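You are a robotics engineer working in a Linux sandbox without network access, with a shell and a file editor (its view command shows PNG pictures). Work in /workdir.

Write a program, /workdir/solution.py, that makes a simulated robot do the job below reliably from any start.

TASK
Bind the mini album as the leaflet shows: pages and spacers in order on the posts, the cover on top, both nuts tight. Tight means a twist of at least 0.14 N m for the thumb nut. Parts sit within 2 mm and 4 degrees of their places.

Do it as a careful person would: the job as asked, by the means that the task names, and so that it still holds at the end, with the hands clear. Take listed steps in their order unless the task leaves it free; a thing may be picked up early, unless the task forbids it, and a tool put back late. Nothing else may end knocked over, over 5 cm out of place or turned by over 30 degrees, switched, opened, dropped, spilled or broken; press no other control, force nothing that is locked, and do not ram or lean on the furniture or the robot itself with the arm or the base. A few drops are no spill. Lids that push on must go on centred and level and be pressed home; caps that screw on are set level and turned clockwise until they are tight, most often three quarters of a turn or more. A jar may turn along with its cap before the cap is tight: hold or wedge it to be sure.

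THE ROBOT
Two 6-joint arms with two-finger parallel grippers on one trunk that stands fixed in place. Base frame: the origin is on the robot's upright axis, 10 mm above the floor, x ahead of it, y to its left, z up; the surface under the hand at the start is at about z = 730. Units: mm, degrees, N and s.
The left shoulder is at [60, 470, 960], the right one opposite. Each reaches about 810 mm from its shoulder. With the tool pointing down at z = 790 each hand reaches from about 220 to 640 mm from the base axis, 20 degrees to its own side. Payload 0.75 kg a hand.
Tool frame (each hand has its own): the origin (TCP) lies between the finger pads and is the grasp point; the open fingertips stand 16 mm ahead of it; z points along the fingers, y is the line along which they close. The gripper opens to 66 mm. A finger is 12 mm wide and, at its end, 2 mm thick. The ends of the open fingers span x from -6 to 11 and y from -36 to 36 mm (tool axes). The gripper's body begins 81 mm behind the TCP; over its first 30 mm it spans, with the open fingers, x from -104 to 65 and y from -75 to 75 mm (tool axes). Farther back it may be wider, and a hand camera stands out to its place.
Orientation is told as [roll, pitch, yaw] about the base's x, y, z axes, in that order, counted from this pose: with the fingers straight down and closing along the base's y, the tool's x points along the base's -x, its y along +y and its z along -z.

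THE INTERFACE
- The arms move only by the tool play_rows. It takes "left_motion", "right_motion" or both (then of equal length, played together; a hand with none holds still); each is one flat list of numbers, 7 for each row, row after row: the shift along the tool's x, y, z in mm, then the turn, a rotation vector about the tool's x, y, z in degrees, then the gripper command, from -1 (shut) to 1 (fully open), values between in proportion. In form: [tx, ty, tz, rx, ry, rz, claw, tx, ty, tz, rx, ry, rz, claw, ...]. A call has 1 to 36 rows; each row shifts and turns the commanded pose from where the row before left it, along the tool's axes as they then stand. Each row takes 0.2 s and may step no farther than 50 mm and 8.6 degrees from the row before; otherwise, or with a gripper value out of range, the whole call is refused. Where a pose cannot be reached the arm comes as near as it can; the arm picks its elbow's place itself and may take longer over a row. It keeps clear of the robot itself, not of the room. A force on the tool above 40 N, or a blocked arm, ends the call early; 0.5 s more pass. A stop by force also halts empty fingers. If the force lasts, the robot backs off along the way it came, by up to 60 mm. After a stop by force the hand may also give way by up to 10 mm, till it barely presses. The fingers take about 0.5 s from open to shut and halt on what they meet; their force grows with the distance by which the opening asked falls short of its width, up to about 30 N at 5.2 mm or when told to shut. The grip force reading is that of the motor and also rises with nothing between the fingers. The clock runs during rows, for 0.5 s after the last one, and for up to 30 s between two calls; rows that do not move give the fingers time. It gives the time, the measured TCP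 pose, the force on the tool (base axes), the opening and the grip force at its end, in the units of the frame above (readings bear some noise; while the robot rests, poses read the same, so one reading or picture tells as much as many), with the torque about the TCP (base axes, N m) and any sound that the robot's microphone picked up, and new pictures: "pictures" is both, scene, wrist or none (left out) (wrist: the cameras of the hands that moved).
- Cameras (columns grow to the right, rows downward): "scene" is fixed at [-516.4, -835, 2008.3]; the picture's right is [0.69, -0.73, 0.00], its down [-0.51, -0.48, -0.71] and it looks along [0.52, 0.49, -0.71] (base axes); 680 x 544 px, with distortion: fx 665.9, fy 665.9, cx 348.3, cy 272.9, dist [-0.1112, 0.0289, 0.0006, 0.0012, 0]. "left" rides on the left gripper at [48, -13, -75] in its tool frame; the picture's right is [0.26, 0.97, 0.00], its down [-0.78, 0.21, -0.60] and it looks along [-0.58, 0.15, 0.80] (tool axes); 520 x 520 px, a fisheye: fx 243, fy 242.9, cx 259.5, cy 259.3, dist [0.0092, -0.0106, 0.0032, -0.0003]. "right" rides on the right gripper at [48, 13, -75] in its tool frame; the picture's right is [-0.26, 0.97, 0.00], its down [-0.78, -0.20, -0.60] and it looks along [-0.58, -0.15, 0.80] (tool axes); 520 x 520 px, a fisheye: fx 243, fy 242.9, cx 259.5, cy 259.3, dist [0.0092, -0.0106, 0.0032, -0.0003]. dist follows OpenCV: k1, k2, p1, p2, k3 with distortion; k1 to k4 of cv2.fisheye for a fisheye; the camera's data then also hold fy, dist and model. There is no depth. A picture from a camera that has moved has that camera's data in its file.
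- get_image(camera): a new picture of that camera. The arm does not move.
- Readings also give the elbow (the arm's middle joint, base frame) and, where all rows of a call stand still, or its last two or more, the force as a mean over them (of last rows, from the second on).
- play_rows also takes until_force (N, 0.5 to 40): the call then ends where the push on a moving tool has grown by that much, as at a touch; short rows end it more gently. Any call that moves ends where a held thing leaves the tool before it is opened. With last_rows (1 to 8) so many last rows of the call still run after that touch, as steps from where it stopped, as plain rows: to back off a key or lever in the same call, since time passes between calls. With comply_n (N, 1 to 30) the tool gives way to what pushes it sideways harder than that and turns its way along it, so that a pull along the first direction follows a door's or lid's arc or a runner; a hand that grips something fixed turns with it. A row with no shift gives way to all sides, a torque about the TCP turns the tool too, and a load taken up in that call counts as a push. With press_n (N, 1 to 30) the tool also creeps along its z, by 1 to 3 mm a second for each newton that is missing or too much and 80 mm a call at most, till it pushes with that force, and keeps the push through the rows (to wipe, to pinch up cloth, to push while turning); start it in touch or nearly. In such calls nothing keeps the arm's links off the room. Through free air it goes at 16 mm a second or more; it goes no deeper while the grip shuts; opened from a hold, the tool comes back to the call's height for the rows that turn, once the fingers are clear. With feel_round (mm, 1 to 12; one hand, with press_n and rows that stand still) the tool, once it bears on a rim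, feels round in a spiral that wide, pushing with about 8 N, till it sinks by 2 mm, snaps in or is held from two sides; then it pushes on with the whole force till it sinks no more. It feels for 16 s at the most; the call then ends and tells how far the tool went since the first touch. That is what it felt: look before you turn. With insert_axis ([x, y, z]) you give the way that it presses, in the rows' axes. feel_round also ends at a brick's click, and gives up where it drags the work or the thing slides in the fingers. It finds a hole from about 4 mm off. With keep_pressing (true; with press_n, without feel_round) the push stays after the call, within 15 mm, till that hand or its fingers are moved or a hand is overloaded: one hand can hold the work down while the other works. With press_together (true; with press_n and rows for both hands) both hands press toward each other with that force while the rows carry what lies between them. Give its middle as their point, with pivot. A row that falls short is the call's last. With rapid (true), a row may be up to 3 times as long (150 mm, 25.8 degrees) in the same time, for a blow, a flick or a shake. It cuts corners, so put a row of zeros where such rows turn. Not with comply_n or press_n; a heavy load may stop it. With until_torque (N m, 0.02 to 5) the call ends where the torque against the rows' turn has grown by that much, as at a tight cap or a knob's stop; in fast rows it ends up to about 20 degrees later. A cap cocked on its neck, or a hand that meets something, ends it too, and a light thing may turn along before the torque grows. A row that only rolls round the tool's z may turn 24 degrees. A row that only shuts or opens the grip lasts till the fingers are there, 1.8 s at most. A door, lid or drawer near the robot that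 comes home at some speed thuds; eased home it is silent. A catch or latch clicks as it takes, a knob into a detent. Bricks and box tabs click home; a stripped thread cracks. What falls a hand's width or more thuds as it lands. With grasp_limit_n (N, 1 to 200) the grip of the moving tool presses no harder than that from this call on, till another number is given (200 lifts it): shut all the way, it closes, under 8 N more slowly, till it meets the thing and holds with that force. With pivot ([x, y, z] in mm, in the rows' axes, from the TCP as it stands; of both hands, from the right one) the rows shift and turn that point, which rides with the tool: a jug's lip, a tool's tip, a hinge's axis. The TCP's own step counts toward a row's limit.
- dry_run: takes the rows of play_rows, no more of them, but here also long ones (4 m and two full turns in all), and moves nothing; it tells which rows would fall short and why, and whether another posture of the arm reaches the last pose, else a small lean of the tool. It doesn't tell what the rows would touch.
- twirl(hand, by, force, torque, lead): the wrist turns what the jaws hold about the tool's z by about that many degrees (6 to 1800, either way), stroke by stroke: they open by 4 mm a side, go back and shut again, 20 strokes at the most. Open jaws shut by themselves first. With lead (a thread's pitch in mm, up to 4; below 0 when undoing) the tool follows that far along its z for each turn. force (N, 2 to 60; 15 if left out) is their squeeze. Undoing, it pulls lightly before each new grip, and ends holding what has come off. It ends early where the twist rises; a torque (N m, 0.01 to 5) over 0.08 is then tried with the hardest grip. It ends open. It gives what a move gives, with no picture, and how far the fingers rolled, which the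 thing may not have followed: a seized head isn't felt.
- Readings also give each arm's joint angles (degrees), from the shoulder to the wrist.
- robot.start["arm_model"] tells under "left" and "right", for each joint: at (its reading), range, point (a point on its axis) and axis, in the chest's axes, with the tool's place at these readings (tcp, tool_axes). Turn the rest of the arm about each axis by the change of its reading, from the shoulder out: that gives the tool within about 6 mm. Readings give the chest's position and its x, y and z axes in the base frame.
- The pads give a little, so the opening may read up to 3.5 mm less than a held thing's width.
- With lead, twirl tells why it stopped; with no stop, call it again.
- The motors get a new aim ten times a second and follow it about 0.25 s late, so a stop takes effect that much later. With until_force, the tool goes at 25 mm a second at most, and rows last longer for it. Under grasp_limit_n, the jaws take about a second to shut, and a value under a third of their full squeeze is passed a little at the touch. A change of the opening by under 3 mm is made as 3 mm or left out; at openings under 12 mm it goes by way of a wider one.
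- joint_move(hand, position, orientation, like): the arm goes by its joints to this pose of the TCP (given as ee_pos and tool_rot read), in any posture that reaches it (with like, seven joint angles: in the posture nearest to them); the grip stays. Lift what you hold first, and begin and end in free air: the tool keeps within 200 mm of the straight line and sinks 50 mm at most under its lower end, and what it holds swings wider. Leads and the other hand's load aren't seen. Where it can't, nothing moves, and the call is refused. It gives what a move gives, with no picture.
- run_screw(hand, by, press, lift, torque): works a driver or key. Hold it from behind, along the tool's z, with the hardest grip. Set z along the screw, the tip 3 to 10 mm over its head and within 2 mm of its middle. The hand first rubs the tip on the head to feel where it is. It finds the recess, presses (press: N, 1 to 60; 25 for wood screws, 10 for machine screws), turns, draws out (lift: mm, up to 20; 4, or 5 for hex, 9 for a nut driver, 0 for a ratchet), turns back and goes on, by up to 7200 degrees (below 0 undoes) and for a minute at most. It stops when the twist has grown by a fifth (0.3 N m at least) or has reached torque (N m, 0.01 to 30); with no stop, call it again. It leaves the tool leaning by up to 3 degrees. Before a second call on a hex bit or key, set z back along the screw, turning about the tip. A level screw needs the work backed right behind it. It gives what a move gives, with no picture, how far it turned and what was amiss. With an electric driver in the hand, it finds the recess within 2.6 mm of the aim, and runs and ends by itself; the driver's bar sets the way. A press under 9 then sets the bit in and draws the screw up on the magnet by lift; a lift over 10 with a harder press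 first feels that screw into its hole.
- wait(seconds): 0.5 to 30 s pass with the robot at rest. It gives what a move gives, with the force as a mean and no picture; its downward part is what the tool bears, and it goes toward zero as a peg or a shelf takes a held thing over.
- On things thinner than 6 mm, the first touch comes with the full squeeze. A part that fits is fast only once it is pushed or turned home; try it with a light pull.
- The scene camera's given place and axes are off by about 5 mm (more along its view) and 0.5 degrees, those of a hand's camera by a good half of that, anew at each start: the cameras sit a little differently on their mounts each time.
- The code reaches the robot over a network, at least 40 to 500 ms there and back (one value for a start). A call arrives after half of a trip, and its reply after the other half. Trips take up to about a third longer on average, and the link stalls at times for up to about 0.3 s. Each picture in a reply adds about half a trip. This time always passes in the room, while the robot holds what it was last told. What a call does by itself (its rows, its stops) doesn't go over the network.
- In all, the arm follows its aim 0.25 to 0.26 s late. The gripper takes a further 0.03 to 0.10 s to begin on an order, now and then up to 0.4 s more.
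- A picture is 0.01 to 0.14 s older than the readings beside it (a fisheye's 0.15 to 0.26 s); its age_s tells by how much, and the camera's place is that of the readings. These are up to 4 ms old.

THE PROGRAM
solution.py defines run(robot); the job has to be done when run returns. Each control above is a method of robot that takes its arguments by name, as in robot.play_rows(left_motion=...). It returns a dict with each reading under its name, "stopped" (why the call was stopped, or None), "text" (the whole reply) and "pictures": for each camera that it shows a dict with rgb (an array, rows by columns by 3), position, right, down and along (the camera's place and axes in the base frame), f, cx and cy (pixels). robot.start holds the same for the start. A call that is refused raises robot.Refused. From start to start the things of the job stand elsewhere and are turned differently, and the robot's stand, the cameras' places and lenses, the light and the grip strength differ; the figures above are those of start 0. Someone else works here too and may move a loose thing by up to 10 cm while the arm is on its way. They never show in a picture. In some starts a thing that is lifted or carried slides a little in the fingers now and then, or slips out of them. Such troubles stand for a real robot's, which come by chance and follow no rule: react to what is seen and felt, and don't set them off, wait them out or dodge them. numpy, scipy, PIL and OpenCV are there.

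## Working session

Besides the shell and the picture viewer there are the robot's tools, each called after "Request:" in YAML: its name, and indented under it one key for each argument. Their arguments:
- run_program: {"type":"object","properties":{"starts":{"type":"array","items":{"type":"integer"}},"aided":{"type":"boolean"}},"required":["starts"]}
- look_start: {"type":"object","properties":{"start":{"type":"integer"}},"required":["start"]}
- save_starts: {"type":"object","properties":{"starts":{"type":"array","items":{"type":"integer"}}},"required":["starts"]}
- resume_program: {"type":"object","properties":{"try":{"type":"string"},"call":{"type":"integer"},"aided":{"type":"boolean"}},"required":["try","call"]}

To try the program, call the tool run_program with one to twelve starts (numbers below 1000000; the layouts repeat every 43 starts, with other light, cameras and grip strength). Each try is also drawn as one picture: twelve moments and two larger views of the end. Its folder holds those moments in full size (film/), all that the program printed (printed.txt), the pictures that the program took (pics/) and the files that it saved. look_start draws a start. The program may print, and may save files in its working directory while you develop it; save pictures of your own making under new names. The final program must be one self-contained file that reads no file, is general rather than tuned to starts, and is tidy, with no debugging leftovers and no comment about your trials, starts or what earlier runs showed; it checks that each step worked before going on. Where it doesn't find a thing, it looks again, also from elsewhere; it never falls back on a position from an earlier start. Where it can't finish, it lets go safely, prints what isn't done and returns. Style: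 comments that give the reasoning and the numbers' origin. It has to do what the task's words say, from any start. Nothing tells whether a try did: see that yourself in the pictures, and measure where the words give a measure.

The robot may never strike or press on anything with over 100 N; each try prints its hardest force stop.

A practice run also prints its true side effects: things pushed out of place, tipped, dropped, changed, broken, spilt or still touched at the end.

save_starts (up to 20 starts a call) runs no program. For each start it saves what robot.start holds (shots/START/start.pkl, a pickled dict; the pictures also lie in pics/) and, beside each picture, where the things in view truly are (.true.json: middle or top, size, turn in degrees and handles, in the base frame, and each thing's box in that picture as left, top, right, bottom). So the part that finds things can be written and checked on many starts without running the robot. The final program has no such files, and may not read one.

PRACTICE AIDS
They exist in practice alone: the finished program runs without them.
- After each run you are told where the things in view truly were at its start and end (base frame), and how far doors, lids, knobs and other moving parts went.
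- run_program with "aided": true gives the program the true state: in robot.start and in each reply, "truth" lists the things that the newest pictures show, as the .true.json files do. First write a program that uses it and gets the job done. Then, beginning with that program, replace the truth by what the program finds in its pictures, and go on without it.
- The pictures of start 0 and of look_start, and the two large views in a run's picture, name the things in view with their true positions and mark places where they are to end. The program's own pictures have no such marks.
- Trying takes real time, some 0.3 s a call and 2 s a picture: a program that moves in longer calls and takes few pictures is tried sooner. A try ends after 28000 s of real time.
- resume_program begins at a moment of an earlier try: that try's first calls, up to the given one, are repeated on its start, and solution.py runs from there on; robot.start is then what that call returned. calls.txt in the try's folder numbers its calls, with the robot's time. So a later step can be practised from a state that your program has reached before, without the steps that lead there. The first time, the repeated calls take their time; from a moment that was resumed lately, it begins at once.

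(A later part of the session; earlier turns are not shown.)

```bash
cd /workdir && cat src/h_bind.py src/i_run.py
```

```text
# ---------------------------------------------------------------- binding

# A nut drops 4.7 mm onto its post, then takes six turns of 0.75 mm down to the cover.
STACK_TOP, NUT_ENTRY, PITCH = 21.5, 4.7, 0.75
# 0.14 N m are asked for.  The reading also holds 0.03 of the wrist's own friction and as much noise.
# It is taken right after a turn, before the pads creep and let the twist off.  A weak grip slips
# short of a wide margin, so each new grasp asks for less, down to the bare 0.17.
TWISTS = (0.26, 0.25, 0.23, 0.21, 0.19, 0.17)
HOLD = 9.0                         # N on the album; that twist pushes its far end aside with 2 N


class Binder(Handler):
    """The steps of the job."""

    def survey(self):
        views = [self.calibrate(arm) for arm in self.arms]
        self.search_leaflet(views)
        for part in self.parts[::-1]:
            self.search(part, views if part.pose[0, 3] < 0 else views[::-1])
        self.search_nuts(views)

    def lay_back_cover(self):
        """Bring the back cover to where both hands can work upright over it, moving nuts out of the way."""
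        back, margin = self.back, (20, 24)

        def cost(places):
            stretch = np.max([arm.stretch(places) for arm in self.arms], 0)
            return np.maximum(stretch, 0.8 * EASY_STRETCH + 0.2 * stretch) + np.maximum(-118 - places[..., 1], 0)

        def best(without):
            places = self.free_places(back.half, margin, without)
            return places[cost(places).argmin()] if len(places) else np.array([0, 1e3, 0])

        for _ in range(6):
            site, ideal = best([back]), best([back] + self.nuts)
            note('site', site, cost(site), ideal, cost(ideal), cost(back.pose[:3, 3]), to_six(back.pose))
            for good in self.sites + [site]:
                if norm(back.pose[:3, 3] - good) < 12 and tilt_of(back.pose) < 1.5 and abs(yaw_of(back.pose)) < 8:
                    back.pose, self.sites = levelled(back.pose, good[2]), [good]
                    return
            if cost(site) > max(cost(ideal) + 5, EASY_STRETCH + 10):
                self.make_room(back, ideal)
                continue
            plan = self.plan(back, edge_grasps(back), lambda *_: [(0, pose(*site))])
            if plan:
                self.carry(back, plan)
            else:
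                self.relay(back)
        raise Trouble("the back cover does not lie well")

    def return_album(self):
        """Slide the album back if it has been moved.  Its layers are loose, so it is hardly lifted."""
        back, site = self.back, pose(*self.sites[0])
        if apart(back.pose, site) < 25 and tilt_of(back.pose) < 1.5 and abs(yaw_of(back.pose)) < 20:
            return
        grasps = edge_grasps(next((part for part in self.layers if part.tab == 0), back))
        for grasp in grasps:
            grasp.give += THICK * min(len(self.layers) - 1, 3)
        plan = self.plan(back, grasps, lambda *_: [(0, site)], without=self.seats)
        if not plan:
            return
        arm, grasp, _ = plan
        arm.other.park()
        arm.grip(66, 0)
        arm.travel(raised(back.pose @ grasp.tip, 45), picture=True)
        if not self.locate_album(self.look(arm), anywhere=True):
            raise Trouble("the album is not where it was")
        tip = raised(grasp.at(back.pose, self.relief(self.seats)), 1)
        arm.move(raised(tip, 28), step=8)
        arm.settle(raised(tip, 28), 1.0, above=4)
        arm.move(tip, step=5)
        self.close(arm, back, grasp.width)
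        end = site @ inv(back.pose) @ arm.tip
        arm.move(*[raised(m, PAD_TOP + 3 - m[2, 3]) for m in (arm.tip, end)], end, step=8, free=False)
        self.release(arm)
        back.pose = site
        self.set_album(site)
        self.search_album()

    def work_down(self, arm, depth):
        """Sink the hand by `depth`, dithering wherever it sticks.  Returns whether it got there.

        The arm gives 0.5 N for each mm that it is held back.  At some 8 N a page is levered out of
        the fingers, so the aim never runs more than 7 mm ahead.
        """
        aim = arm.tip[2, 3]
        goal, sizes = aim - depth, [0.7, 0.9, 1.2, 1.5]
        while arm.tip[2, 3] > goal:
            lower = max(arm.tip[2, 3] - 7, min(goal - 1.5, aim - 2))
            if lower < aim - 1.5:
                arm.sink(aim - lower)
                aim = lower
            elif sizes:
                arm.dither(sizes.pop(0))
            else:
                return False
            note('   down', len(sizes), aim - goal, arm.tip[2, 3] - goal)
        return True

    def thread(self, arm, seat, holes, aside, entry):
        """Get the held thing's holes onto the posts, by more than `entry` mm.

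        A layer hides the posts when over them, so they are measured from `aside`.  The holes catch
        from 1 mm off, which is about the arm's scatter; dithering under a light push does the rest.
        """
        def tip(height):
            return self.back.pose @ levelled(seat, POST_TOP + height) @ inv(arm.in_hand)

        def heights():
            return apply(inv(self.back.pose) @ arm.tip @ arm.in_hand, holes)[:, 2] - POST_TOP

        taken, taken_at = arm.in_hand, arm.taken_at
        for _ in range(5):
            for height in (24, 50):
                arm.travel(arm.drawn_in(pose(*self.back.pose[:3, :3] @ aside) @ tip(height)), picture=True)
                if self.locate_album(self.look(arm)):
                    break
            else:
                raise Trouble("the album is not where it was")
            arm.taken_at = taken_at
            arm.move(tip(22), tip(13), step=20, picture=True)
            self.look(arm)
            if arm.held in self.nuts and abs(arm.in_hand - taken)[0, 3] > 1.5:        # then it may be askew, too
                raise Trouble("the nut slid in the fingers")
            arm.move(tip(3), step=5)
            arm.settle(tip(2), 1.5, 2, apply(arm.in_hand, holes), above=4)
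            note('  hover', to_six(inv(tip(0) @ arm.in_hand) @ arm.tip @ arm.in_hand))
            if arm.held in self.nuts:          # once caught it would lift the album, so in trouble it stays here
                arm.taken_at = tip(-NUT_ENTRY)
            self.work_down(arm, heights().mean() + 3.7)
            self.look(arm)
            note(' peck', heights(), to_six(inv(tip(0) @ arm.in_hand) @ arm.held.pose))
            if heights().max() < -entry:
                self.set_album(pose(*(arm.held.pose - self.back.pose @ seat)[:3, 3]) @ self.back.pose)
                return
            arm.move(raised(arm.tip, 10 - heights().min()), step=6)
        arm.taken_at = taken_at
        raise Trouble(f"the {arm.held.name} did not go onto its place")

    def seat_for(self, part):
        return pose(0, HOLE_Y - part.hole_y, THICK * self.parts.index(part))

    def on_posts(self, part):
        holes = apply(inv(self.back.pose) @ part.pose, part.holes)
        return norm((holes - self.back.holes)[:, :2], axis=1).max() < 8 and holes[:, 2].max() < POST_TOP - 1

    def look_under(self, part, view):
        """A layer that lies over the album may be on the posts and have dragged it along."""
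        seat = self.seat_for(part)
        under = levelled(part.pose @ inv(seat), self.back.pose[2, 3])
        now, before = (fit_posts(view, view.mat @ back, seat[2, 3] + THICK).share for back in (under, self.back.pose))
        note('  under', now, before, part.pose[2, 3])
        if part.pose[2, 3] > (under @ seat)[2, 3] - 1.5 and now > max(0.4, before + 0.1):
            self.set_album(under)

    def add_layer(self, part):
        """Put a layer on the posts and see that it lies flat on the one before.

        Where their thread ends the posts have a ledge, 1.5 mm above the front cover's seat, on
        which a layer may hang.  A picture gives its height to about 0.5 mm.
        """
        seat = self.seat_for(part)
        if not self.on_posts(part):
            self.bring_layer(part, seat)
        for allowed in (0.9, 1.0, 1.1, 1.3, 2.2):
            miss = inv(self.back.pose @ seat) @ part.pose
            note('LAYER', part.name, to_six(miss))
            if not self.on_posts(part) or miss[2, 3] < -2:
                break
            self.set_album(part.pose @ inv(seat))
            if apply(miss, part.holes)[:, 2].max() < allowed and miss[2, 3] < allowed + 0.5:
                self.seats[part] = seat
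                self.set_album(self.back.pose)
                return
            self.press_layer(part, seat)
        raise Trouble(f"the {part.name} does not sit on the posts")

    def bring_layer(self, part, seat):
        for _ in range(5):
            ways = (0,) if part.hole_y else (0, 180)            # a spacer fits both ways round
            goals = [(0, self.back.pose @ levelled(seat, POST_TOP + 8) @ rot_z(way)) for way in ways]
            lies_well = tilt_of(part.pose) < 4 and not self.covers_album(part)
            plan = lies_well and self.plan(part, edge_grasps(part), lambda *_: goals)
            if plan:
                break
            self.relay(part)
        else:
            raise Trouble(f"the {part.name} is out of reach")
        arm, grasp, goal = plan
        self.pick(arm, part, grasp)
        if goal is not goals[0][1]:
            arm.in_hand = arm.in_hand @ rot_z(180)
        self.thread(arm, seat, part.holes, (-30 * arm.side, 20 + part.width, 0), 2.0)
        lowest = np.vstack([apply(part.pose, part.bodies[0]), apply(arm.tip, hand_points(arm.gap))])[:, 2].min()
        self.work_down(arm, lowest - (self.back.pose @ seat)[2, 3] - 1.5)
        self.set_album(arm.tip @ arm.in_hand @ inv(seat))
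        note('  low', to_six(inv(self.back.pose @ seat) @ arm.tip @ arm.in_hand))
        self.release(arm, 7 if part.width < 20 else 10)         # beside a spacer, a photo is in the way
        self.measure_layer(arm, part, seat)

    def measure_layer(self, arm, part, seat):
        """Find how a layer lies that has just been let go."""
        part.pose, view = self.back.pose @ seat, self.look(arm)
        fit = Fit(view, view.mat @ part.pose, part.shape, (3, 3, 3, 3, 3, 3))
        if fit.share > 0.75:
            part.pose = inv(view.mat) @ fit.seen
        else:
            self.search(part, [view])

    def press_layer(self, part, seat):
        """Push a layer that hangs on the posts down, with the shut fingertips between its holes."""
        spot = apply(part.pose, (0, part.hole_y, THICK))
        arm = min(self.arms, key=lambda a: a.stretch(spot))
        tip = pose(*spot) @ rot_z(yaw_of(self.back.pose) + 90 - 90 * arm.side) @ pose(-PAD_X)
        arm.other.park()
        arm.grip(0, 0)
        arm.travel(raised(tip, 25), picture=True)
        self.look(arm)
        arm.move(raised(tip, 3), step=6)
        self.work_down(arm, arm.tip[2, 3] - (self.back.pose @ seat)[2, 3] - THICK - 0.8)
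        arm.move(raised(arm.tip, 20), step=10)
        self.release(arm, 60)
        self.measure_layer(arm, part, seat)

    # ---- the nuts

    def nut_on(self, arm):
        """The nut on the post at this arm's end, if there is one."""
        return next((nut for nut in self.nuts_on if self.seats[nut][0, 3] * arm.side < 0), None)

    def gather_nuts(self):
        """Bring in the nuts that lie far out, the nearer one first, while there are spacers to rake with."""
        for _ in range(8):
            far = [nut for nut in self.nuts if self.stretch(nut.middle) > FAR_STRETCH]
            if not far:
                return
            nut = min(far, key=lambda n: self.stretch(n.middle))
            self.examine(nut)
            arm = self.arms[nut is max(self.nuts, key=lambda n: n.middle[0])]
            self.shift(nut, self.handy_places(arm, [nut], margin=30))

    def fetch_nut(self, arm):
        """Get a nut upright into this hand; leave the other hand the one that is nearer to it."""
        loose = [nut for nut in self.nuts if nut not in self.seats]
        if not loose:
            raise Trouble("a nut was not found")
        nut = min(loose, key=lambda n: arm.stretch(n.middle) - arm.other.stretch(n.middle))
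        for _ in range(7):
            self.examine(nut)
            for hole in self.back.holes:
                if apart(nut.pose, self.back.pose @ pose(*hole)) < 4:
                    self.seats[nut] = raised(pose(*hole), POST_TOP - NUT_ENTRY)
                    raise Trouble("a nut taken for loose is on a post")
            plan = tilt_of(nut.pose) < 1 and self.plan(nut, turning_grasps(), lambda *_: [(0, nut.pose)], [arm])
            if plan:
                self.pick(arm, nut, plan[1])
                return nut
            self.shift(nut, self.handy_places(arm, [nut]))
        raise Trouble("a nut could not be stood upright within reach")

    def add_nut(self, arm):
        """Put a nut on the post at this arm's end and screw it tight while the other hand holds the album."""
        other, nut = arm.other, self.nut_on(arm)
        if not nut:
            nut = self.fetch_nut(arm)
            seat = (pose(-HOLE_X * arm.side, HOLE_Y, POST_TOP - NUT_ENTRY)
                    @ rot_z(90 - 90 * arm.side + yaw_of(arm.in_hand)))
            self.thread(arm, seat, [(0, 0, 0)], (0, 0, 0), 3.3)
            self.seats[nut], arm.held = seat, None
            arm.sink(-4)                                       # takes the push off
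        else:
            arm.other.park()
            arm.grip(NUT_WIDTH + 16, 0)
            arm.travel(pose(*nut.middle + UP * 30) @ rot_z(arm.bearing(nut.middle)))
        self.steady(other, nut)
        self.screw(arm, nut)
        self.release(arm)
        other.move(raised(other.tip, 35), step=12)
        other.park()

    def steady(self, arm, nut):
        """Press on the album's end, leaning out of the circle that the other hand sweeps."""
        spot, relief = self.back.pose @ pose(-66 * arm.side, -7, STACK_TOP), self.relief()

        def cost(tip):
            clearance = norm((apply(tip, hand_points(0)) - nut.middle)[hand_points(0)[:, 2] > 90, :2], axis=1).min()
            return self.effort(arm, raised(tip, 2), relief) + 3 * max(0, 135 - clearance) + tilt_of(tip) / 2

        tip = min((spot @ rot_z(90 - (90 - turn) * arm.side) @ rot_y(-lean) @ pose(-CORNER_X)
                   for turn in range(-45, 31, 5) for lean in (42, 45, 48, 51)), key=cost)
        note('steady', cost(tip), to_six(tip))
        arm.grip(0, 0)
        arm.travel(pose(*-60 * unit(tip[:2, 0]), 70) @ tip, raised(tip, 25), picture=True)
        self.look(arm)
        arm.move(raised(tip, 3), step=8)
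        arm.sink(arm.tip[2, 3] - tip[2, 3] + 1)
        arm.press(HOLD / 2)
        arm.press(HOLD)
        note('  pressed', to_six(inv(tip) @ arm.tip), arm.reply[arm.hand + '_ft_force'])
        if arm.tip[2, 3] < tip[2, 3] - 5:
            raise Trouble("the album was not under the hand that should hold it")

    def regrasp(self, arm, nut, rolled, offset=1.0, height=4.0):
        """Open, turn the hand back to `rolled`, centre it on the nut by a picture, and shut."""
        arm.grip(NUT_WIDTH + 15, 0)
        arm.roll(rolled - arm.rolled, wait=2, picture=True)
        for _ in range(3):
            self.set_album(self.back.pose)
            view = self.look(arm)
            leeway, post = 9 if self.locate_album(view) else 15, nut.middle      # beside the post it is 12 mm off
            if not self.locate(view, nut) or norm(nut.middle - post) > leeway:
                raise Trouble("the nut is not on its post")
            self.set_album(pose(*nut.middle - post) @ self.back.pose)
            holder = apply(inv(self.back.pose) @ arm.other.tip, (CORNER_X, 0, 0))
            note('  holder', holder, yaw_of(self.back.pose))
            if (abs(holder[:2]) > self.back.half - 1).any():
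                raise Trouble("the album slid from under the hand that holds it")
            tip = pose(*nut.pose[:3, 3]) @ rot_z(yaw_of(arm.tip)) @ pose(offset, 0, height)
            high, floor = arm.tip[2, 3] - tip[2, 3], self.back.pose[2, 3] + STACK_TOP + 1
            if high > 19:
                arm.move(raised(tip, 15), step=8, picture=True)
                continue
            if arm.tip[2, 3] < floor + 0.7:                     # fingertips on the cover would drag the album round
                arm.move(raised(tip, 6), raised(tip, 1), step=4)
            elif high > 3:
                arm.move(tip, step=4)
            note('  regrasp', to_six(inv(tip) @ arm.tip))
            arm.settle(tip, 1.3, 3, above=3)
            note('         ', to_six(inv(tip) @ arm.tip))
            if apart(arm.tip, tip) < 2 and arm.tip[2, 3] > floor:
                break
        self.close(arm, nut, NUT_WIDTH)

    def screw(self, arm, nut):
        """Run a nut down in strokes of 290 degrees till the twist rises, then tighten it."""
        seat, shakes = self.seats[nut], [1.0, 1.3, 1.6]
        for _ in range(16):
            if arm.claw > -1:
                self.regrasp(arm, nut, -145)
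            self.stroke(arm, nut, 145, until_torque=0.1)
            if arm.reply["stopped"] or arm.twist > 0.12:
                arm.other.press(HOLD)                          # a stop takes the other hand's push off
                if seat[2, 3] > STACK_TOP + 0.6 and shakes:    # too early: shake the cover off the post's ledge
                    self.regrasp(arm, nut, 30)
                    self.stroke(arm, nut, -145)
                    arm.other.dither(shakes.pop(0))
                    continue
                if self.tighten(arm, nut):
                    seat[2, 3], nut.tight = STACK_TOP, True
                    return
            arm.grip(NUT_WIDTH + 15, 0)
        raise Trouble("a nut does not get tight")

    def stroke(self, arm, nut, to, **options):
        """Turn the hand with the nut, and reckon how far down that takes it."""
        seat, start = self.seats[nut], arm.rolled
        arm.roll(to - start, **options)
        seat[2, 3] = max(STACK_TOP, seat[2, 3] - PITCH * (arm.rolled - start) / 360)
        note(' stroke', arm.rolled - start, seat[2, 3], arm.twist, arm.gap)

    def tighten(self, arm, nut):
        """Turn a seated nut on in small steps, held in the middle of the pads.  Returns whether it is tight."""
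        most = 0
        for wanted in TWISTS:
            self.regrasp(arm, nut, -60, -PAD_X, 2.8)
            twists = [0, 0]
            while len(twists) < 12 and arm.gap > NUT_WIDTH - 2.8:      # any narrower, it is leaving the pads
                arm.roll(5)
                twists.append(arm.twist)
                most = max(most, np.median(twists[-3:]))
                if most >= wanted:
                    note('   twist', twists[2:], arm.gap, 'ok')
                    arm.roll(12)                               # a little more, against the readings' noise
                    return True
            note('   twist', twists[2:], arm.gap)
            if np.median(twists[-5:]) < 0.08:                  # not seated yet
                break
        return False


# ---------------------------------------------------------------- the whole job

ATTEMPTS = 8                       # troubles in a row, with nothing gained, before giving up


class Job(Binder):
    """The steps in their order, taken up again after a trouble."""

    def undone(self):
        nuts = 2 - sum(nut.tight for nut in self.nuts_on)
        return ([f"the {part.name} is not on the posts" for part in self.parts if part not in self.seats]
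                + [f"{nuts} of the 2 nuts not tight"] * (nuts > 0))

    def work(self):
        if len(self.layers) == 1 and not self.on_posts(self.parts[1]):
            self.lay_back_cover()
        for part in self.parts:
            if part not in self.seats:
                if not self.covers_album(part):
                    if part in self.spacers and self.setbacks < ATTEMPTS / 2:
                        self.gather_nuts()
                    self.return_album()
                self.add_layer(part)
                self.setbacks = 0
        for arm in self.arms:
            if not (self.nut_on(arm) and self.nut_on(arm).tight):
                self.return_album()
                self.add_nut(arm)
                self.setbacks = 0
        self.check_album()

    def check_album(self):
        """See the album, and each nut that should be on it."""
        views = [self.search_album()]
        for nut in self.nuts_on:
            place = nut.pose
            if not any(self.locate(view, nut) and apart(nut.pose, place) < 4
                       for view in chain(views, self.close_views(nut.middle, 50, (45, -45)))):
                nut.tight = False
                del self.seats[nut]
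                raise Trouble("a nut is not on its post")

    def let_go(self):
        """Free both hands and lift them.  What is still held goes back to where it was taken."""
        for arm in self.arms:
            if arm.held and arm.gap < arm.held_gap - 5:
                lost, arm.held = arm.held, None
                lost.pose = levelled(lost.pose, height_at(self.relief([lost]), lost.pose[:3, 3]))
            if not arm.held:
                if arm.claw < -0.9 and arm.gap > 2:
                    arm.grip(arm.gap + 12)
                if lift_for(arm.tip) > 1:
                    arm.move(raised(arm.tip, lift_for(arm.tip)), step=15)
        for arm in self.arms:
            if arm.held:
                arm.other.park()
                try:
                    if apart(arm.tip, arm.taken_at) > 10:
                        arm.travel(raised(arm.taken_at, 25), step=25)
                    arm.move(raised(arm.taken_at, 2), step=8, free=False)
                finally:
                    self.release(arm)

    def recover(self):
        """Look anew for what the next step needs."""
        self.let_go()
        due = self.sites and next((part for part in self.parts if part not in self.seats), None)
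        view = due and self.search(due)
        if due and self.covers_album(due):
            self.look_under(due, view)
        elif len(self.layers) == 1:
            self.search(self.back)
        else:
            self.check_album()
        if len(self.nuts) < 2:
            self.search_nuts()


def run(robot):
    job, surveyed, trouble = Job(robot), False, None
    for _ in range(5 * ATTEMPTS):
        try:
            if surveyed:
                job.recover()
            else:
                job.survey()
            surveyed = True
            job.work()
            trouble = None
            break
        except (Trouble, robot.Refused) as error:
            note('TROUBLE', error, [f.name for f in traceback.extract_tb(error.__traceback__)])
            trouble, job.setbacks = error, job.setbacks + 1
            if job.setbacks == ATTEMPTS:
                break
            print(f"Trying again: {error}.")
    try:
        job.let_go()
        for arm in job.arms:
            arm.park()
    except (Trouble, robot.Refused) as error:
        print(f"The hands could not be drawn back: {error}.")
    if trouble:
        print("Not done:", "; ".join(job.undone() + [str(trouble)]) + ".")
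    else:
        print("The album is bound and both nuts are tight.")
```

```bash
cd /workdir && ls runs | tail -8; cat dev/show.py; grep -n "" runs/060_start32/notes.txt | sed -n '60,140p' | cut -c1-200
```

```text
058_start35
058_start36
058_start37
058_start38
058_start39
060_start31
060_start32
060_start37
from lib import *
import functools
@functools.lru_cache
def load(run): return pickle.load(open(glob.glob(f'/workdir/runs/{run}')[0]+'/log.pkl','rb'))
def view(d):
    v=View(d['lens'],d['gap'],d['cam']);v.mat=d['mat'];v.placed=d['placed'];return v
if __name__=='__main__':
    ims=[];opt=[a for a in sys.argv[1:] if a[0].isalpha()];k=2 if 'z' in opt else 1
    for a in sys.argv[1:]:
        if a in opt: continue
        if '_' in a: V=load(a)['views'];run=a.split('start')[-1];continue
        i=int(a);d=V[i];im=cv2.resize(d['lens']['rgb'],None,fx=k,fy=k,interpolation=cv2.INTER_CUBIC)
        if 'f' in opt:
            for f in d['fits'][-1:] if 'l' in opt else d['fits']:
                if not f['mat'] or 'm' in opt: dots(im,f['px'][f['found']],(0,255,0),k);dots(im,f['px'][~f['found']],(255,0,0),k)
        im=im[220:660,280:760] if k==2 else im[:440]
        ims.append(label(np.ascontiguousarray(im),f"s{run} v{i%len(V)} c{d['call']} {d['hand']} {'>'.join(d['stack'][-4:-2])}"))
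    wr('/workdir/dev/a.png',tile(ims,min(len(ims),3)))
60:[c51 v23] # thread
61:[c52 v24]   held 0.79 0.74 [ 0.04  0.1  -0.41 -0.82 -0.22 -0.17]
62:[c52 v24]   album 1.00 0.97 [-0.08 -0.38  0.    0.01  0.    0.16]
63:[c53 v25]   held 0.82 0.79 [ 0.04  0.02 -0.13 -0.52  0.02 -0.04]
64:[c55 v25]   hover [-0.79  1.14  2.35  0.2  -0.05  0.04]
65:[c56 v25]    down 4 -0.95 -1.01
66:[c57 v26]   held 0.76 0.74 [-0.06 -0.08  0.38  0.91  0.07  0.09]
67:[c57 v26]  peck [-4.4  -4.64] [-0.34 -0.42 -4.52  1.14  0.13  0.14]
68:[c58 v26]    down 4 8.94 9.12
69:[c59 v26]    down 4 2.12 2.54
70:[c60 v26]    down 4 -1.50 -1.45
71:[c60 v26]   low [-0.   -0.11  2.81  1.05 -0.04  0.  ]
72:[c62 v27] LAYER first spacer [-0.42 -0.18  0.26 -0.2  -0.23 -0.4 ]
73:[c62 v27] # add_layer
74:[c62 v27]   plan yellow page 4.75 ('left', array([-202.44,   16.4 ,    5.5 ,    0.  ,    0.  ,   -0.01]), array([ -18.29, -116.52,   38.7 ,    0.  ,    0.  ,   -0.36]))
75:[c64 v28]   locate yellow page 1.00 0.99 226.97 [-0.    0.02  0.16 -0.02 -0.03 -0.04]
76:[c65 v29]   locate yellow page 0.96 0.88 218.97 [ 0.04 -0.01  0.19  0.01 -0.03  0.03]
77:[c66 v29]   at [-0.12 -0.07  0.07 -0.07  0.17  0.33]
78:[c67 v30]   held 0.96 0.88 [-0.26  0.74  0.43  0.21  0.12  0.03]
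79:[c68 v30] # thread
80:[c69 v31]   held 0.96 0.94 [ 0.01 -0.06 -3.47 -0.3  -0.17  0.3 ]
81:[c69 v31]   album 0.91 0.79 [-0.6  -0.07  0.05  0.   -0.03 -0.31]
82:[c70 v32]   held 0.93 0.83 [ 0.11  0.02 -0.21 -0.08  0.08  0.01]
83:[c71 v32]   hover [ 1.06  0.37  2.41  0.38  0.04 -0.22]
84:[c72 v32]    down 4 -0.78 3.58
85:[c73 v32]    down 4 -2.78 3.42
86:[c74 v32]    down 3 -2.78 3.58
87:[c75 v32]    down 2 -2.78 3.36
88:[c76 v32]    down 1 -2.78 3.06
89:[c77 v32]    down 0 -2.78 2.46
90:[c78 v32]    down 0 -4.54 2.46
91:[c79 v33]   held 0.94 0.86 [-0.1   0.02  0.91  0.89  1.51  0.02]
92:[c79 v33]  peck [-0.11 -0.06] [ 7.37  3.89 -0.69  1.92 -0.03 -0.24]
93:[c81 v33]    !! play_rows stopped in row 7 (left hand): the held thing left the tool; the commanded pose is now the measured one {'stopped in row 7 (left hand)': 'the held thing left the tool; the 
94:[c81 v33] TROUBLE the left arm was stopped (stopped in row 7 (left hand): the held thing left the tool) ['run', 'work', 'g', 'add_layer', 'bring_layer', 'g', 'thread', 'travel', 'move', 'follow', '
95:[c84 v34]   locate yellow page 0.60 0.46 136.02 [-4.4  -3.04 -0.1   0.   -0.03  0.48]
96:[c84 v34]   locate yellow page 0.68 0.68 154.69 [-4.65 -2.67 -3.7   4.2  -0.07  0.5 ]
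97:[c84 v34]   locate yellow page 0.68 0.68 154.68 [ 0.   -0.    0.04 -0.04 -0.03  0.  ]
98:[c84 v34]   under 0.37 0.32 5.30
99:[c84 v34] # add_layer
100:[c84 v34] LAYER yellow page [ 2.71  1.24 -3.7   4.2  -0.07  0.26]
101:[c84 v34] TROUBLE the yellow page does not sit on the posts ['run', 'work', 'g', 'add_layer']
102:[c85 v35]   locate yellow page 0.66 0.64 149.21 [ 0.06 -0.02  0.02  0.   -0.   -0.01]
103:[c85 v35]   locate yellow page 0.66 0.64 149.20 [ 0.01  0.01  0.11  0.13 -0.07 -0.  ]
104:[c85 v35]   locate yellow page 0.66 0.64 149.20 [ 0.01  0.    0.14  0.01 -0.09 -0.  ]
105:[c85 v35]   under 0.46 0.35 5.32
106:[c85 v35] # add_layer
107:[c85 v35] LAYER yellow page [ 2.77  1.22 -3.68  4.2  -0.08  0.25]
108:[c85 v35] TROUBLE the yellow page does not sit on the posts ['run', 'work', 'g', 'add_layer']
109:[c86 v36]   locate yellow page 0.65 0.65 147.14 [-0.01 -0.   -0.02  0.01 -0.    0.  ]
110:[c86 v36]   locate yellow page 0.65 0.65 148.16 [-0.03  0.02 -0.27  0.38  0.07  0.  ]
111:[c86 v36]   locate yellow page 0.65 0.65 148.15 [-0.03  0.01 -0.24  0.32  0.05  0.  ]
112:[c86 v36]   under 0.41 0.26 5.30
113:[c86 v36] # add_layer
114:[c86 v36] LAYER yellow page [ 2.77  1.22 -3.7   4.2  -0.08  0.25]
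115:[c86 v36] TROUBLE the yellow page does not sit on the posts ['run', 'work', 'g', 'add_layer']
116:[c87 v37]   locate yellow page 0.69 0.65 156.11 [-0.02 -0.05 -0.   -0.   -0.01  0.02]
117:[c87 v37]   locate yellow page 0.69 0.65 156.09 [ 0.   -0.01  0.06 -0.18 -0.09 -0.01]
118:[c87 v37]   locate yellow page 0.69 0.65 156.09 [ 0.   -0.01  0.1  -0.24 -0.11 -0.  ]
119:[c87 v37]   under 0.57 0.19 5.30
120:[c87 v37] # add_layer
121:[c87 v37] LAYER yellow page [ 2.75  1.17 -3.7   4.2  -0.09  0.28]
122:[c87 v37] TROUBLE the yellow page does not sit on the posts ['run', 'work', 'g', 'add_layer']
123:[c88 v38]   locate yellow page 0.69 0.68 156.05 [ 0.02  0.04 -0.01 -0.   -0.01 -0.02]
124:[c88 v38]   locate yellow page 0.69 0.68 156.04 [-0.01 -0.   -0.06  0.03 -0.02 -0.  ]
125:[c88 v38]   locate yellow page 0.69 0.68 156.04 [-0.01 -0.   -0.04 -0.02 -0.04  0.  ]
126:[c88 v38]   under 0.45 0.41 5.29
127:[c88 v38] # add_layer
128:[c88 v38] LAYER yellow page [ 2.76  1.22 -3.71  4.2  -0.1   0.26]
129:[c88 v38] TROUBLE the yellow page does not sit on the posts ['run', 'work', 'g', 'add_layer']
130:[c89 v39]   locate yellow page 0.69 0.68 157.18 [ 0.01 -0.01 -0.02 -0.01 -0.01  0.02]
131:[c89 v39]   locate yellow page 0.69 0.68 157.16 [-0.01 -0.02  0.01 -0.41 -0.09  0.  ]
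132:[c89 v39]   locate yellow page 0.69 0.68 157.16 [-0.01 -0.02  0.05 -0.48 -0.11  0.  ]
133:[c89 v39]   under 0.46 0.24 5.27
134:[c89 v39] # add_layer
135:[c89 v39] LAYER yellow page [ 2.77  1.21 -3.73  4.19 -0.11  0.27]
136:[c89 v39] TROUBLE the yellow page does not sit on the posts ['run', 'work', 'g', 'add_layer']
137:[c90 v40]   locate yellow page 0.66 0.64 149.16 [-0.01  0.02 -0.01 -0.   -0.01 -0.01]
138:[c90 v40]   locate yellow page 0.66 0.66 149.16 [-0.02  0.01 -0.08  0.18 -0.05 -0.  ]
139:[c90 v40]   locate yellow page 0.66 0.66 149.15 [-0.02  0.01 -0.06  0.11 -0.05 -0.  ]
140:[c90 v40]   under 0.52 0.33 5.26
```

```bash
cd /workdir && cat src/c_vision.py src/z_dev.py
```

```text
# ---------------------------------------------------------------- pictures and edge fitting

# One finger's outline as the hand camera sees it, in the tip frame (see Arm) with its pad at y = 0,
# and two boxes' worth of points that cover the finger and its knuckle.
FINGER_OUTLINE = np.array([[-16.3, 20.8, 42.7], [-7.8, 0.5, -1.3], [1.8, 0, 0.2], [23.3, 5.8, 59.7]])
FINGER_BODY = (np.vstack([FINGER_OUTLINE, [[-16.3, 2, 42.7], [23.3, 45, 59.7]]]),
               np.array([[x, y, z] for x, z in ((-20, 42), (-29, 45), (-33, 60), (-25, 85), (30, 62))
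                         for y in (4, 28)]))


class View:
    """A hand camera's picture.  `hand` and `mat` take the tip and mat frames to the camera's."""

    def __init__(self, picture, gap, hand):
        self.lens = picture
        self.rgb = picture["rgb"].astype(np.float32)
        self.soft = cv2.GaussianBlur(self.rgb, (0, 0), 0.7)
        self.gap, self.hand, self.mat = gap, hand, None
        self.clear = np.zeros(self.rgb.shape[:2], np.uint8)       # where the room can be seen
        cv2.circle(self.clear, (int(picture["cx"]), int(picture["cy"])), 256, 1, -1)
        self.clear[430:] = 0
        for sign in (1, -1):
            for body in FINGER_BODY:
                self.hide(apply(hand, (body + [0, gap / 2, 0]) * [1, sign, 1]))

    def hide(self, body):
        """Mark what lies behind a convex body (its corners in the camera's frame) as not in view."""
        share = np.linspace(0, 1, 7)[:, None, None, None]
        points = self.project(body[:, None] * share + body[None] * (1 - share))
        cv2.fillConvexPoly(self.clear, cv2.convexHull(points.reshape(-1, 2).astype(np.int32)), 0)

    def masked(self, seen, bodies):
        """A copy of the view in which these bodies, given in the frame `seen`, are hidden as well."""
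        view = copy(self)
        view.clear = self.clear.copy()
        for body in bodies:
            view.hide(apply(seen, body))
        return view

    def project(self, points):
        lens, k = self.lens, self.lens["dist"]
        r = np.hypot(points[..., 0], points[..., 1]) + 1e-9
        t = np.arctan2(r, points[..., 2])
        t2 = np.minimum(t * t, 2.5)
        d = t * (1 + t2 * (k[0] + t2 * (k[1] + t2 * (k[2] + t2 * k[3])))) / r
        return np.stack([lens["cx"] + lens["f"] * d * points[..., 0],
                         lens["cy"] + lens["fy"] * d * points[..., 1]], -1)

    def shows(self, pixels):
        ij = np.clip(np.rint(pixels).astype(int), 0, len(self.clear) - 1)
        return self.clear[ij[..., 1], ij[..., 0]] > 0


def sample(image, pixels, mode=cv2.INTER_LINEAR):
    return cv2.remap(image, pixels.astype(np.float32), None, mode, borderMode=cv2.BORDER_REPLICATE)


def log_colour(rgb):
    """Logarithms of a colour with some grey mixed in, which calms its darkest channel."""
    rgb = np.asarray(rgb, np.float32)
    return np.log(rgb + rgb @ np.full((3, 1), 0.1, np.float32) + 4)


def likeness(rgb, colour):
    """0..1: how well pixels match a colour.

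    Exposure scales a colour, shade deepens it, gloss makes it paler, and the cameras' casts are
    about 0.05 in these units.  A channel at the top of its range may truly be higher.
    """
    own, third = log_colour(colour), np.full((3, 1), 1 / 3, np.float32)
    d, full = log_colour(rgb) - own, rgb > 243
    d = np.where(full, np.maximum(d, np.where(full, d.max(-1)[..., None], d).min(-1)[..., None]), d)
    light, hue = d @ third, own - own @ third
    more = np.clip(((d * hue) @ third) / ((hue * hue) @ third), -0.3, np.maximum(0.7, -1.3 * light))
    miss = (np.square(d - light - more * hue) @ third) * 3
    return (np.exp(-miss / 0.12 ** 2) * np.clip(np.minimum(light + 1.8, 2.4 - 3 * light) / 0.5, 0, 1))[..., 0]


class Trace:
    """A shape's visible points in a view, and how each moves across its edge with the pose."""

    def __init__(self, view, seen, shape, pivot, masked=True):
        points = apply(seen, shape[:, XYZ])
        pixels = view.project(points)
        keep = view.shows(pixels) if masked else np.ones(len(shape), bool)
        points, self.pixels, self.shape, self.view = points[keep], pixels[keep], shape[keep], view
        along = view.project(points + 0.1 * self.shape[:, ALONG] @ seen[:3, :3].T) - self.pixels
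        self.weight = np.minimum(norm(along, axis=1) * 10, 1)     # far points crowd together
        self.along = unit(along)
        self.normal = np.c_[-self.along[:, 1], self.along[:, 0]]
        shift = np.stack([((view.project(points + 0.1 * seen[:3, k]) - self.pixels)
                           * self.normal).sum(1) * 10 for k in range(3)], 1)
        line = self.shape[:, KIND] == LINE                        # and far lines are too thin to show
        self.weight[line] *= np.minimum(norm(shift[line, :2], axis=1) / 1.2, 1) ** 2
        self.slope = np.c_[shift, np.radians(np.cross(self.shape[:, XYZ] - pivot, shift))]
        self.wall = np.maximum(-shift[:, 2] * self.shape[:, WALL], 0)      # its height in pixels

    def across(self, steps):
        return self.pixels[:, None] + self.normal[:, None] * steps[None, :, None]

    def profiles(self, reach):
        """Colours across each edge in quarter pixels, from reach + 2 inside to as far outside."""
        steps = np.arange(-reach - 2, reach + 2.01, 0.25)
        rows = [sample(self.view.rgb, self.across(steps) + self.along[:, None] * k, cv2.INTER_CUBIC)
                for k in (-1.5, 0, 1.5)]
        return steps[8:-8], np.maximum(np.mean(rows, 0), 0)


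def nudged(seen, step, pivot):
    return seen @ pose(*pivot) @ from_six(step) @ pose(*-pivot)


def peaks(strength, steps):
    """Each row's highest point: its index, its place between the samples, and its height."""
    k = strength.argmax(1)
    inner = (k > 0) & (k < len(steps) - 1)
    k, i = np.clip(k, 1, len(steps) - 2), np.arange(len(k))
    a, b, c = strength[i, k - 1], strength[i, k], strength[i, k + 1]
    between = np.clip(0.125 * (a - c) / np.minimum(a - 2 * b + c, -1e-6), -0.2, 0.2)
    return k, steps[k] + between, b * inner


def best_shift(score, slope, spread):
    """The pose change that puts most points on high scores (a cross-entropy search)."""
    random, reach = np.random.default_rng(0), score.shape[1] // 2
    mean, cov, rows = np.zeros(6), np.diag(np.square(spread) + 1e-9), np.arange(len(score))
    for turn in range(9):
        tries = random.multivariate_normal(mean, cov, 1200 if turn < 2 else 300)
        offsets = tries @ slope.T
        blurred = gaussian_filter1d(score, max(0.7, np.median(offsets.std(0)) / 4), 1, mode="constant")
        blurred[:, [0, -1]] = 0
        total = blurred[rows, np.clip(np.rint(offsets).astype(int) + reach, 0, 2 * reach)].sum(1)
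        best = tries[np.argsort(-total)[:35]]
        mean, cov = best.mean(0), np.cov(best.T) * 1.3
    return mean


def rough_fit(view, seen, shape, spread, pivot=np.zeros(3), reach=40):
    """Bring a shape to within a pixel or two from as far off as `reach` pixels."""
    trace = Trace(view, seen, shape, pivot)
    if len(trace.pixels) < 12:
        return seen
    rgb = sample(view.soft, trace.across(np.arange(-reach - 2, reach + 3)))
    like, log = likeness(rgb, trace.shape[:, None, RGB]), log_colour(rgb)
    contrast = np.tanh(norm(log[:, 3:-1] - log[:, 1:-3], axis=-1) / 0.3) ** 2
    score = like[:, :-4] * (1 - 0.7 * like[:, 4:] * (trace.shape[:, [KIND]] == VIVID)) * contrast
    grey, line = log.mean(-1), trace.shape[:, KIND] == LINE
    ridge = np.clip((grey[:, 2:-2] - np.maximum(grey[:, :-4], grey[:, 4:])) / 0.04, 0, 1)
    score[line] = (ridge * like[:, :-4] * like[:, 4:])[line]
    return nudged(seen, best_shift(score * trace.weight[:, None], trace.slope, spread), pivot)


def find_edges(trace, reach):
    """How many pixels outside its expected place each edge point lies, and whether it is there."""
    steps, rgb = trace.profiles(reach)
    grey, line, i = rgb.mean(-1), trace.shape[:, KIND] == LINE, np.arange(len(rgb))
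    strength = norm(rgb[:, 11:-5] - rgb[:, 5:-11], axis=-1)
    strength[line] = (grey[:, 8:-8] - (grey[:, 2:-14] + grey[:, 14:-2]) / 2)[line]
    k, offset, height = peaks(gaussian_filter1d(strength, 1, axis=1, mode="nearest"), steps)
    inside, outside = (likeness(rgb[i, j], trace.shape[:, RGB]) > 0.15 for j in (k, k + 16))
    ridge = outside & (height > 1.5) & (abs(grey[i, k] - grey[i, k + 16]) < 2 * height + 2)
    return offset, (inside | (trace.shape[:, KIND] == SHINY)) & np.where(line, ridge, height > 10)


class Fit:
    """A shape's pose in a view to a fraction of a pixel, from a guess that is a few pixels off.

    `spread` is how far the guess is trusted (mm and degrees, about the pivot).
    seen: the pose; count: the edge points found; share: their part of those that should be in
    view; least: that share for the edges along x or along y, whichever is less.
    """

    def __init__(self, view, seen, shape, spread, pivot=np.zeros(3), reaches=(4, 2.5, 2)):
        self.seen, self.share, self.least, self.count = seen, 0.0, 0.0, 0.0
        trust, total = np.diag(1 / (np.r_[spread, 0.3] ** 2 + 1e-9)), np.zeros(7)
        for reach in reaches:
            trace = Trace(view, self.seen, shape, pivot)
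            if len(trace.pixels) < 12:
                return
            offset, there = find_edges(trace, reach)
            # The seventh unknown: bright things look a little larger than they are.
            slope = np.c_[trace.slope, trace.shape[:, KIND] != LINE]
            sure = there * trace.weight * np.where(trace.wall > 0.3, 0.25, 1) / 0.4 ** 2
            step = np.zeros(7)
            for leeway in reach / np.array([2, 3, 4, 4]):
                miss = offset - slope @ step
                foot = np.where(miss > trace.wall / 2, trace.wall, 0)   # a wall's top or its foot
                foot = np.where(trace.wall < 1.5, trace.wall / 3, foot)
                weight = sure / (1 + ((miss - foot) / leeway) ** 2) ** 2
                normal = slope.T @ (slope * weight[:, None]) + trust
                step = np.linalg.solve(normal, slope.T @ (weight * (offset - foot)) - trust @ total)
            total[:6] += step[:6]
            self.seen = nudged(self.seen, step[:6], pivot)
        miss = offset - slope @ step
        found = there & (miss > -0.7) & (miss < 0.7 + trace.wall)
        note(keep=(self, trace, found))
        self.count = trace.weight @ found
        self.share = self.count / trace.weight.sum()
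        ways = trace.weight * trace.shape[:, ALONG][:, :2].T ** 2
        self.least = ((ways @ found + 0.5) / (ways.sum(1) + 1)).min()


def fit_fingers(view, hand):
    """Where the camera sits on the hand, from the black fingers' outline; None if that is unclear."""
    shape = []
    for sign in (1, -1):
        rim = (FINGER_OUTLINE + [0, view.gap / 2, 0]) * [1, sign, 1]
        for a, b, span in zip(rim, rim[1:], ((0.25, 0.93, 16), (0.3, 0.75, 5), (0.08, 0.7, 16))):
            shape += [np.r_[a + s * (b - a), sign * unit(b - a), np.zeros(5)] for s in np.linspace(*span)]
    shape, spread = np.array(shape), np.array([3, 3, 3.5, 0.25, 0.25, 0.25, 0.2])
    total = np.zeros(7)
    for reach in (24, 4, 2, 2):
        trace = Trace(view, hand @ from_six(total[:6]), shape, np.zeros(3), masked=False)
        steps, rgb = trace.profiles(reach)
        grey = rgb.mean(-1)
        rise = gaussian_filter1d(grey[:, 11:-5] - grey[:, 5:-11], 1, axis=1)
        if reach > 4:
            score = np.clip(rise / 20, 0, 1) * np.clip((75 - grey[:, :-16]) / 30, 0, 1)
            total[:6] = best_shift(score[:, ::4], trace.slope, spread[:6] * [1, 1, 1, 0, 0, 0])
            continue
        k, offset, height = peaks(rise, steps)
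        there = (height > 8) & (grey[np.arange(len(k)), k] < 75)
        slope, step = np.c_[trace.slope, np.ones(len(k))], np.zeros(7)
        offset = offset - total[6]
        for leeway in reach / np.array([2, 3, 5, 5]):
            weight = there / (1 + ((offset - slope @ step) / leeway) ** 2) ** 2 / 0.3 ** 2
            step = np.linalg.solve(slope.T @ (slope * weight[:, None]) + np.diag(spread ** -2),
                                   slope.T @ (weight * offset) - total / spread ** 2)
        total += step
    clear = np.mean(there & (abs(offset - slope @ step) < 0.5)) > 0.7
    return total[:6] if clear else None


def flat_view(view, seen, xs, ys, z):
    """The view laid flat onto a level plane: its colours, and where they are in view."""
    x, y = np.meshgrid(xs, ys)
    pixels = view.project(apply(seen, np.stack([x, y, 0 * x + z], -1)))
    return sample(view.soft, pixels), view.shows(pixels)


def turned(image, angle):
    middle = (np.array(image.shape[1::-1]) - 1) / 2
    return cv2.warpAffine(image, cv2.getRotationMatrix2D(tuple(middle), -angle, 1), image.shape[1::-1])


def best_places(maps, layouts, yaws, count, spacing):
    """Where turned layouts match their maps best: (score, column, row, yaw), `spacing` cells apart."""
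    scores = np.array([sum(cv2.filter2D(image.astype(np.float32), -1, turned(layout.astype(np.float32), yaw),
                                        borderType=cv2.BORDER_CONSTANT)
                           for image, layout in zip(maps, layouts)) for yaw in yaws])
    top, places = scores.max(0), []
    for _ in range(count):
        _, score, _, (i, j) = cv2.minMaxLoc(top)
        places.append((score, i, j, yaws[scores[:, j, i].argmax()]))
        cv2.circle(top, (i, j), spacing, -1e9, -1)
    return places


def find_mat(view, base):
    """The mat's fit in a view, with no guess but the table's height (base: base frame to camera)."""
    cell, height = 8.0, 748.0
    xs, ys = np.arange(-100, 1000, cell), np.arange(-700, 700, cell)
    rgb, shown = flat_view(view, base, xs, ys, height)
    place = np.stack(np.meshgrid(*[np.arange(-47, 48) * cell] * 2), -1)

    def patch(middle, half, margin):
        out = (abs(place - middle) - half).max(-1)
        return (out < 0) * 1.5 - (out < margin) * 0.5

    layout = {"mat": 0.15 * patch((0, 0), MAT_HALF, 40)}
    for part in kit_parts():
        mark = patch(part.slot[:2, 3], part.half, 25)
        layout["mat"][mark > 0] = -0.15
        if part.tab is not None:
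            layout[part.colour] = mark
    maps = [likeness(rgb, COLOUR[colour]) * shown for colour in layout]
    bare = MAT_SHAPE[(MAT_SHAPE[:, KIND] != LINE) | (abs(MAT_SHAPE[:, 0]) < 115) | (MAT_SHAPE[:, 1] < -75)]
    fits = []
    for count, shape in ((4, KIT_SHAPE[::2]), (1, MAT_RIMS)):      # with the kit in its slots, or without
        for _, i, j, yaw in best_places(maps[:count], list(layout.values()), range(-150, -29, 6), 2, 5):
            seen = base @ pose(xs[i], ys[j], height) @ rot_z(yaw)
            for spread, reach in (((12, 12, 20, 4, 4, 4), 45), ((6, 6, 8, 1.5, 1.5, 1.5), 20)):
                seen = rough_fit(view, seen, shape, spread, reach=reach)
            seen = Fit(view, seen, shape, (20, 20, 20, 5, 5, 5)).seen
            fits.append(Fit(view, seen, bare, (5, 5, 5, 1, 1, 1), reaches=(2.5, 2)))
    return max(fits, key=lambda fit: fit.share * fit.count)


def find_leaflet(views):
    """The pose of the leaflet's foot on the table, and how many mm of it were clearly seen.

    Across the foot the colour steps from wood to white, so the blue gains on the other channels.
    """
    xs, ys, steps = np.arange(-440, 440, 2.0), np.arange(MAT_HALF[1] + 8, 350, 2.0), 0
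    for view in views:
        rgb, shown = flat_view(view, view.mat, xs, ys, -MAT_THICK)
        shown = cv2.erode(shown.astype(np.uint8), np.ones((5, 5))) * (rgb.max(-1) > 50)
        blue = log_colour(rgb) @ [-0.6, -0.4, 1]
        steps += (np.clip((blue[6:] - blue[:-6]) / 0.12, 0, 1) - 0.35) * shown[6:] * shown[:-6]
    band = np.zeros((101, int(LEAFLET_HALF) + 1))
    band[48:53] = 0.6
    length, i, j, yaw = best_places([steps], [band], np.arange(-22, 22.1, 0.5), 1, 1)[0]
    return pose(xs[i], ys[j + 3] - 4, -MAT_THICK) @ rot_z(yaw), length      # its dark lower edge takes 4 mm


def right_square(view, seen, pivot):
    """The mat's pose, given one that fits its grid.  That may be a square out, which only the rims show."""
    def merit(step):
        fit = Fit(view, seen @ pose(*step), MAT_RIMS, (0.3, 0.3, 0.3, 0.05, 0.05, 0.05), pivot, (2,))
        return fit.count - 14 * any(step)                        # a fit of under 12 points counts none

    return seen @ pose(*max(product((0, GRID_STEP, -GRID_STEP), repeat=2), key=merit))


def fit_part(view, part, guess, spread):
    """A part's fit from a guess of its pose in the camera's frame and how far off that may be."""
    shape = part.shape
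    if part.name == "back cover":
        shape = np.vstack([shape, post_outlines(inv(guess)[:3, 3], THICK)])
    leeway = np.maximum(spread, (3, 3, 0.2, 0.1, 0.1, 2))
    fit = Fit(view, guess, shape, leeway)
    if fit.least < 0.75:
        fit = max(fit, Fit(view, rough_fit(view, guess, part.shape, spread), shape, leeway),
                  key=lambda f: f.count * f.least)
    _, aside, above = inv(fit.seen)[:3, 3]
    if above < max(40, abs(aside) / 4):                          # edge-on, any one line would pass for it
        fit.share = 0.0
    return fit


def fit_posts(view, guess, foot):
    """The fit of the posts above the height `foot`, from a good guess of the back cover's pose."""
    return Fit(view, guess, post_outlines(inv(guess)[:3, 3], foot), (0.3, 0.3, 0.01, 0.01, 0.01, 0.25),
               np.array([0, HOLE_Y, 0]), (2.5, 2, 1.5))


def behind(view, points, z):
    """Where the lines of sight through points meet the level z."""
    eye = inv(view.mat)[:3, 3]
    return eye + (points - eye) * (eye[2] - z) / np.maximum(eye[2] - points[..., 2:], 1)


def find_part(view, part, others, lay):
    """The best fit of a part anywhere on or beside the mat, but not where the `others` lie.

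    lay(place) gives the poses in which it may lie at about a place.
    """
    cell, height = 3.0, 10.0
    xs, ys = np.arange(-420, 420, cell), np.arange(-230, 240, cell)
    rgb, shown = flat_view(view, view.mat, xs, ys, height)
    colour, middle, half = part.mark
    out = (abs(np.stack(np.meshgrid(*[np.arange(-33, 34) * cell] * 2), -1)) - half).max(-1)
    on_mat = (abs(xs) < MAT_HALF[0]) & (abs(ys[:, None]) < MAT_HALF[1])
    like = likeness(rgb, COLOUR[colour]) * shown * np.where(on_mat, 1, 0.3)      # the table passes for cream or brown
    for other in others:
        cover = (apply(other.pose, other.bodies[0])[:, :2] - [xs[0], ys[0]]) / cell
        if other.colour == colour:
            cv2.fillConvexPoly(like, cv2.convexHull(np.rint(cover).astype(np.int32)), 0)
    fits = []
    for _, i, j, yaw in best_places([like], [(out < 0) * 1.7 - (out < 10) * 0.7], range(0, 180, 5), 4, 12):
        yaws = sorted((yaw, yaw + 180), key=lambda a: abs(wrap(a - yaw_of(part.pose))))
        spot = np.array([xs[i], ys[j], height])
        for yaw in yaws if part.hole_y else yaws[:1]:                # a spacer looks the same both ways round
            for guess in lay(pose(*spot) @ rot_z(yaw) @ pose(0, -middle)):
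                mark = apply(guess, (0, middle, THICK))
                guess = pose(*behind(view, spot, mark[2]) - mark) @ guess
                spread = (5, 5, 2, 2, 1, 3) if tilt_of(guess) < 1 else (5, 5, 4, 8, 3, 4)
                fits.append(fit_part(view, part, view.mat @ guess, spread))
    return max(fits, key=lambda fit: fit.count * fit.share * fit.least)


def held_part(view, part, guess):
    """A held part's pose in the tip frame.  It may have slid along the pads or swung between them."""
    if inv(view.hand @ guess)[2, 3] < 50:                        # a hand that leans far back sees it edge-on
        return guess
    for spread in ((1.5, 1, 1.5, 2, 3, 1), (8, 1, 4, 3, 12, 1)):
        fit = fit_part(view, part, view.hand @ guess, spread)
        note('  held', fit.share, fit.least, to_six(inv(view.hand @ guess) @ fit.seen))
        if fit.share > 0.55 and fit.least > 0.4:
            return inv(view.hand) @ fit.seen
        view = view.masked(view.hand @ guess, part.plugs)
    raise Trouble(f"the {part.name} is not seen in the fingers")


# ======== DEV OVERLAY
import pickle, sys, time, traceback
np.set_printoptions(suppress=True, precision=2, linewidth=220)
VIEWS, CALLS, NOTES = [], [], []
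def note(*a, keep=None):
    if keep: keep[0].trace, keep[0].found = keep[1:]; return
    NOTES.append(f"[c{len(CALLS)} v{len(VIEWS)-1}] " + " ".join(f"{x:.2f}" if isinstance(x, (float, np.floating)) else str(x) for x in a))
class Spy:
    def __init__(s, r): s._r = r; s.start = r.start; s.Refused = r.Refused; s.last = r.start
    def __getattr__(s, n):
        f = getattr(s._r, n)
        def g(**k):
            r = f(**k); s.last = r
            CALLS.append((n, k, {a: b for a, b in r.items() if a != 'pictures'}))
            odd = [x for x in r if not x.startswith(('left_', 'right_', 'chest', 'left joints', 'right joints')) and x not in ('time', 'stopped', 'text', 'pictures', 'truth', 'taken')]
            if r.get('stopped') or odd: note('   !!', n, r.get('stopped'), {x: r[x] for x in odd})
            return r
        return g
_picture = Arm.picture
def picture(self):
    v = _picture(self); f = sys._getframe(1); st = []
    while f and f.f_code.co_name != 'run': st.append(f.f_code.co_name); f = f.f_back
    v.info = dict(hand=self.hand, call=len(CALLS), stack=st[::-1], q=self.q.copy(), guess=self.tip, truth=getattr(self.robot, 'last', {}).get('truth'))
    v.fits = []
    if len(VIEWS) > 12: VIEWS[-12] = slim(VIEWS[-12])
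    VIEWS.append(v); return v
Arm.picture = picture
_fit = Fit.__init__
def fit_init(self, view, seen, shape, *a, **k):
    _fit(self, view, seen, shape, *a, **k)
    if hasattr(view, 'fits') and hasattr(self, 'trace') and shape is not MAT_RIMS: view.fits.append(dict(px=self.trace.pixels.astype(np.float32), found=self.found, share=self.share, seen=self.seen, mat=shape is MAT_SHAPE))
Fit.__init__ = fit_init
def slim(v):
    if isinstance(v, dict): return v
    return dict(v.info, lens=v.lens, gap=v.gap, cam=v.hand, mat=v.mat, fits=v.fits, placed=getattr(v, 'placed', None))
SNAPS = {}
def snap(s):
    things = s.parts + s.nuts
    SNAPS[len(CALLS)] = pickle.dumps(dict(
        arms=[{k: (things.index(v) if k == 'held' and v is not None else v) for k, v in a.__dict__.items() if k not in ('robot', 'reply', 'other')} for a in s.arms],
        things=[{k: v for k, v in t.__dict__.items() if k not in ('shape', 'bodies', 'views')} for t in things],
        seats={things.index(t): v for t, v in s.seats.items()}, sites=s.sites))
def restore(s, blob):
    d = pickle.loads(blob); s.nuts = [Nut(np.zeros(3)) for _ in d['things'][7:]]; things = s.parts + s.nuts
    for t, x in zip(things, d['things']): t.__dict__.update(x)
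    for a, x in zip(s.arms, d['arms']): a.__dict__.update(x); a.held = None if a.held is None else things[a.held]
    s.seats = {things[k]: v for k, v in d['seats'].items()}
    s.leaflet = s.arms[1].leaflet = s.arms[0].leaflet
    s.sites = d.get('sites', [s.back.pose[:3, 3].copy()])
    return s
def snapped(name):
    f = getattr(Binder, name, None)
    def g(s, *a, **k):
        snap(s); note('#', name); r = f(s, *a, **k); snap(s); return r
    if f: setattr(Binder, name, g)
for _n in ('lay_back_cover', 'add_layer', 'add_nut', 'screw', 'tighten', 'thread', 'rake', 'gather_nuts'): snapped(_n)
_run = run
def run(robot):
    t = time.process_time()
    try: _run(Spy(robot))
    except BaseException: note(traceback.format_exc()); print(traceback.format_exc()[-600:])
    finally:
        note('cpu', time.process_time() - t)
        open('notes.txt', 'w').write('\n'.join(NOTES) + '\n')
        pickle.dump(dict(views=[slim(v) for v in VIEWS], calls=CALLS, snaps=SNAPS), open('log.pkl', 'wb'))
```

```bash
cd /workdir/dev && python show.py 060_start32 31 33 34 35 f l
```

```text
(no output)
```

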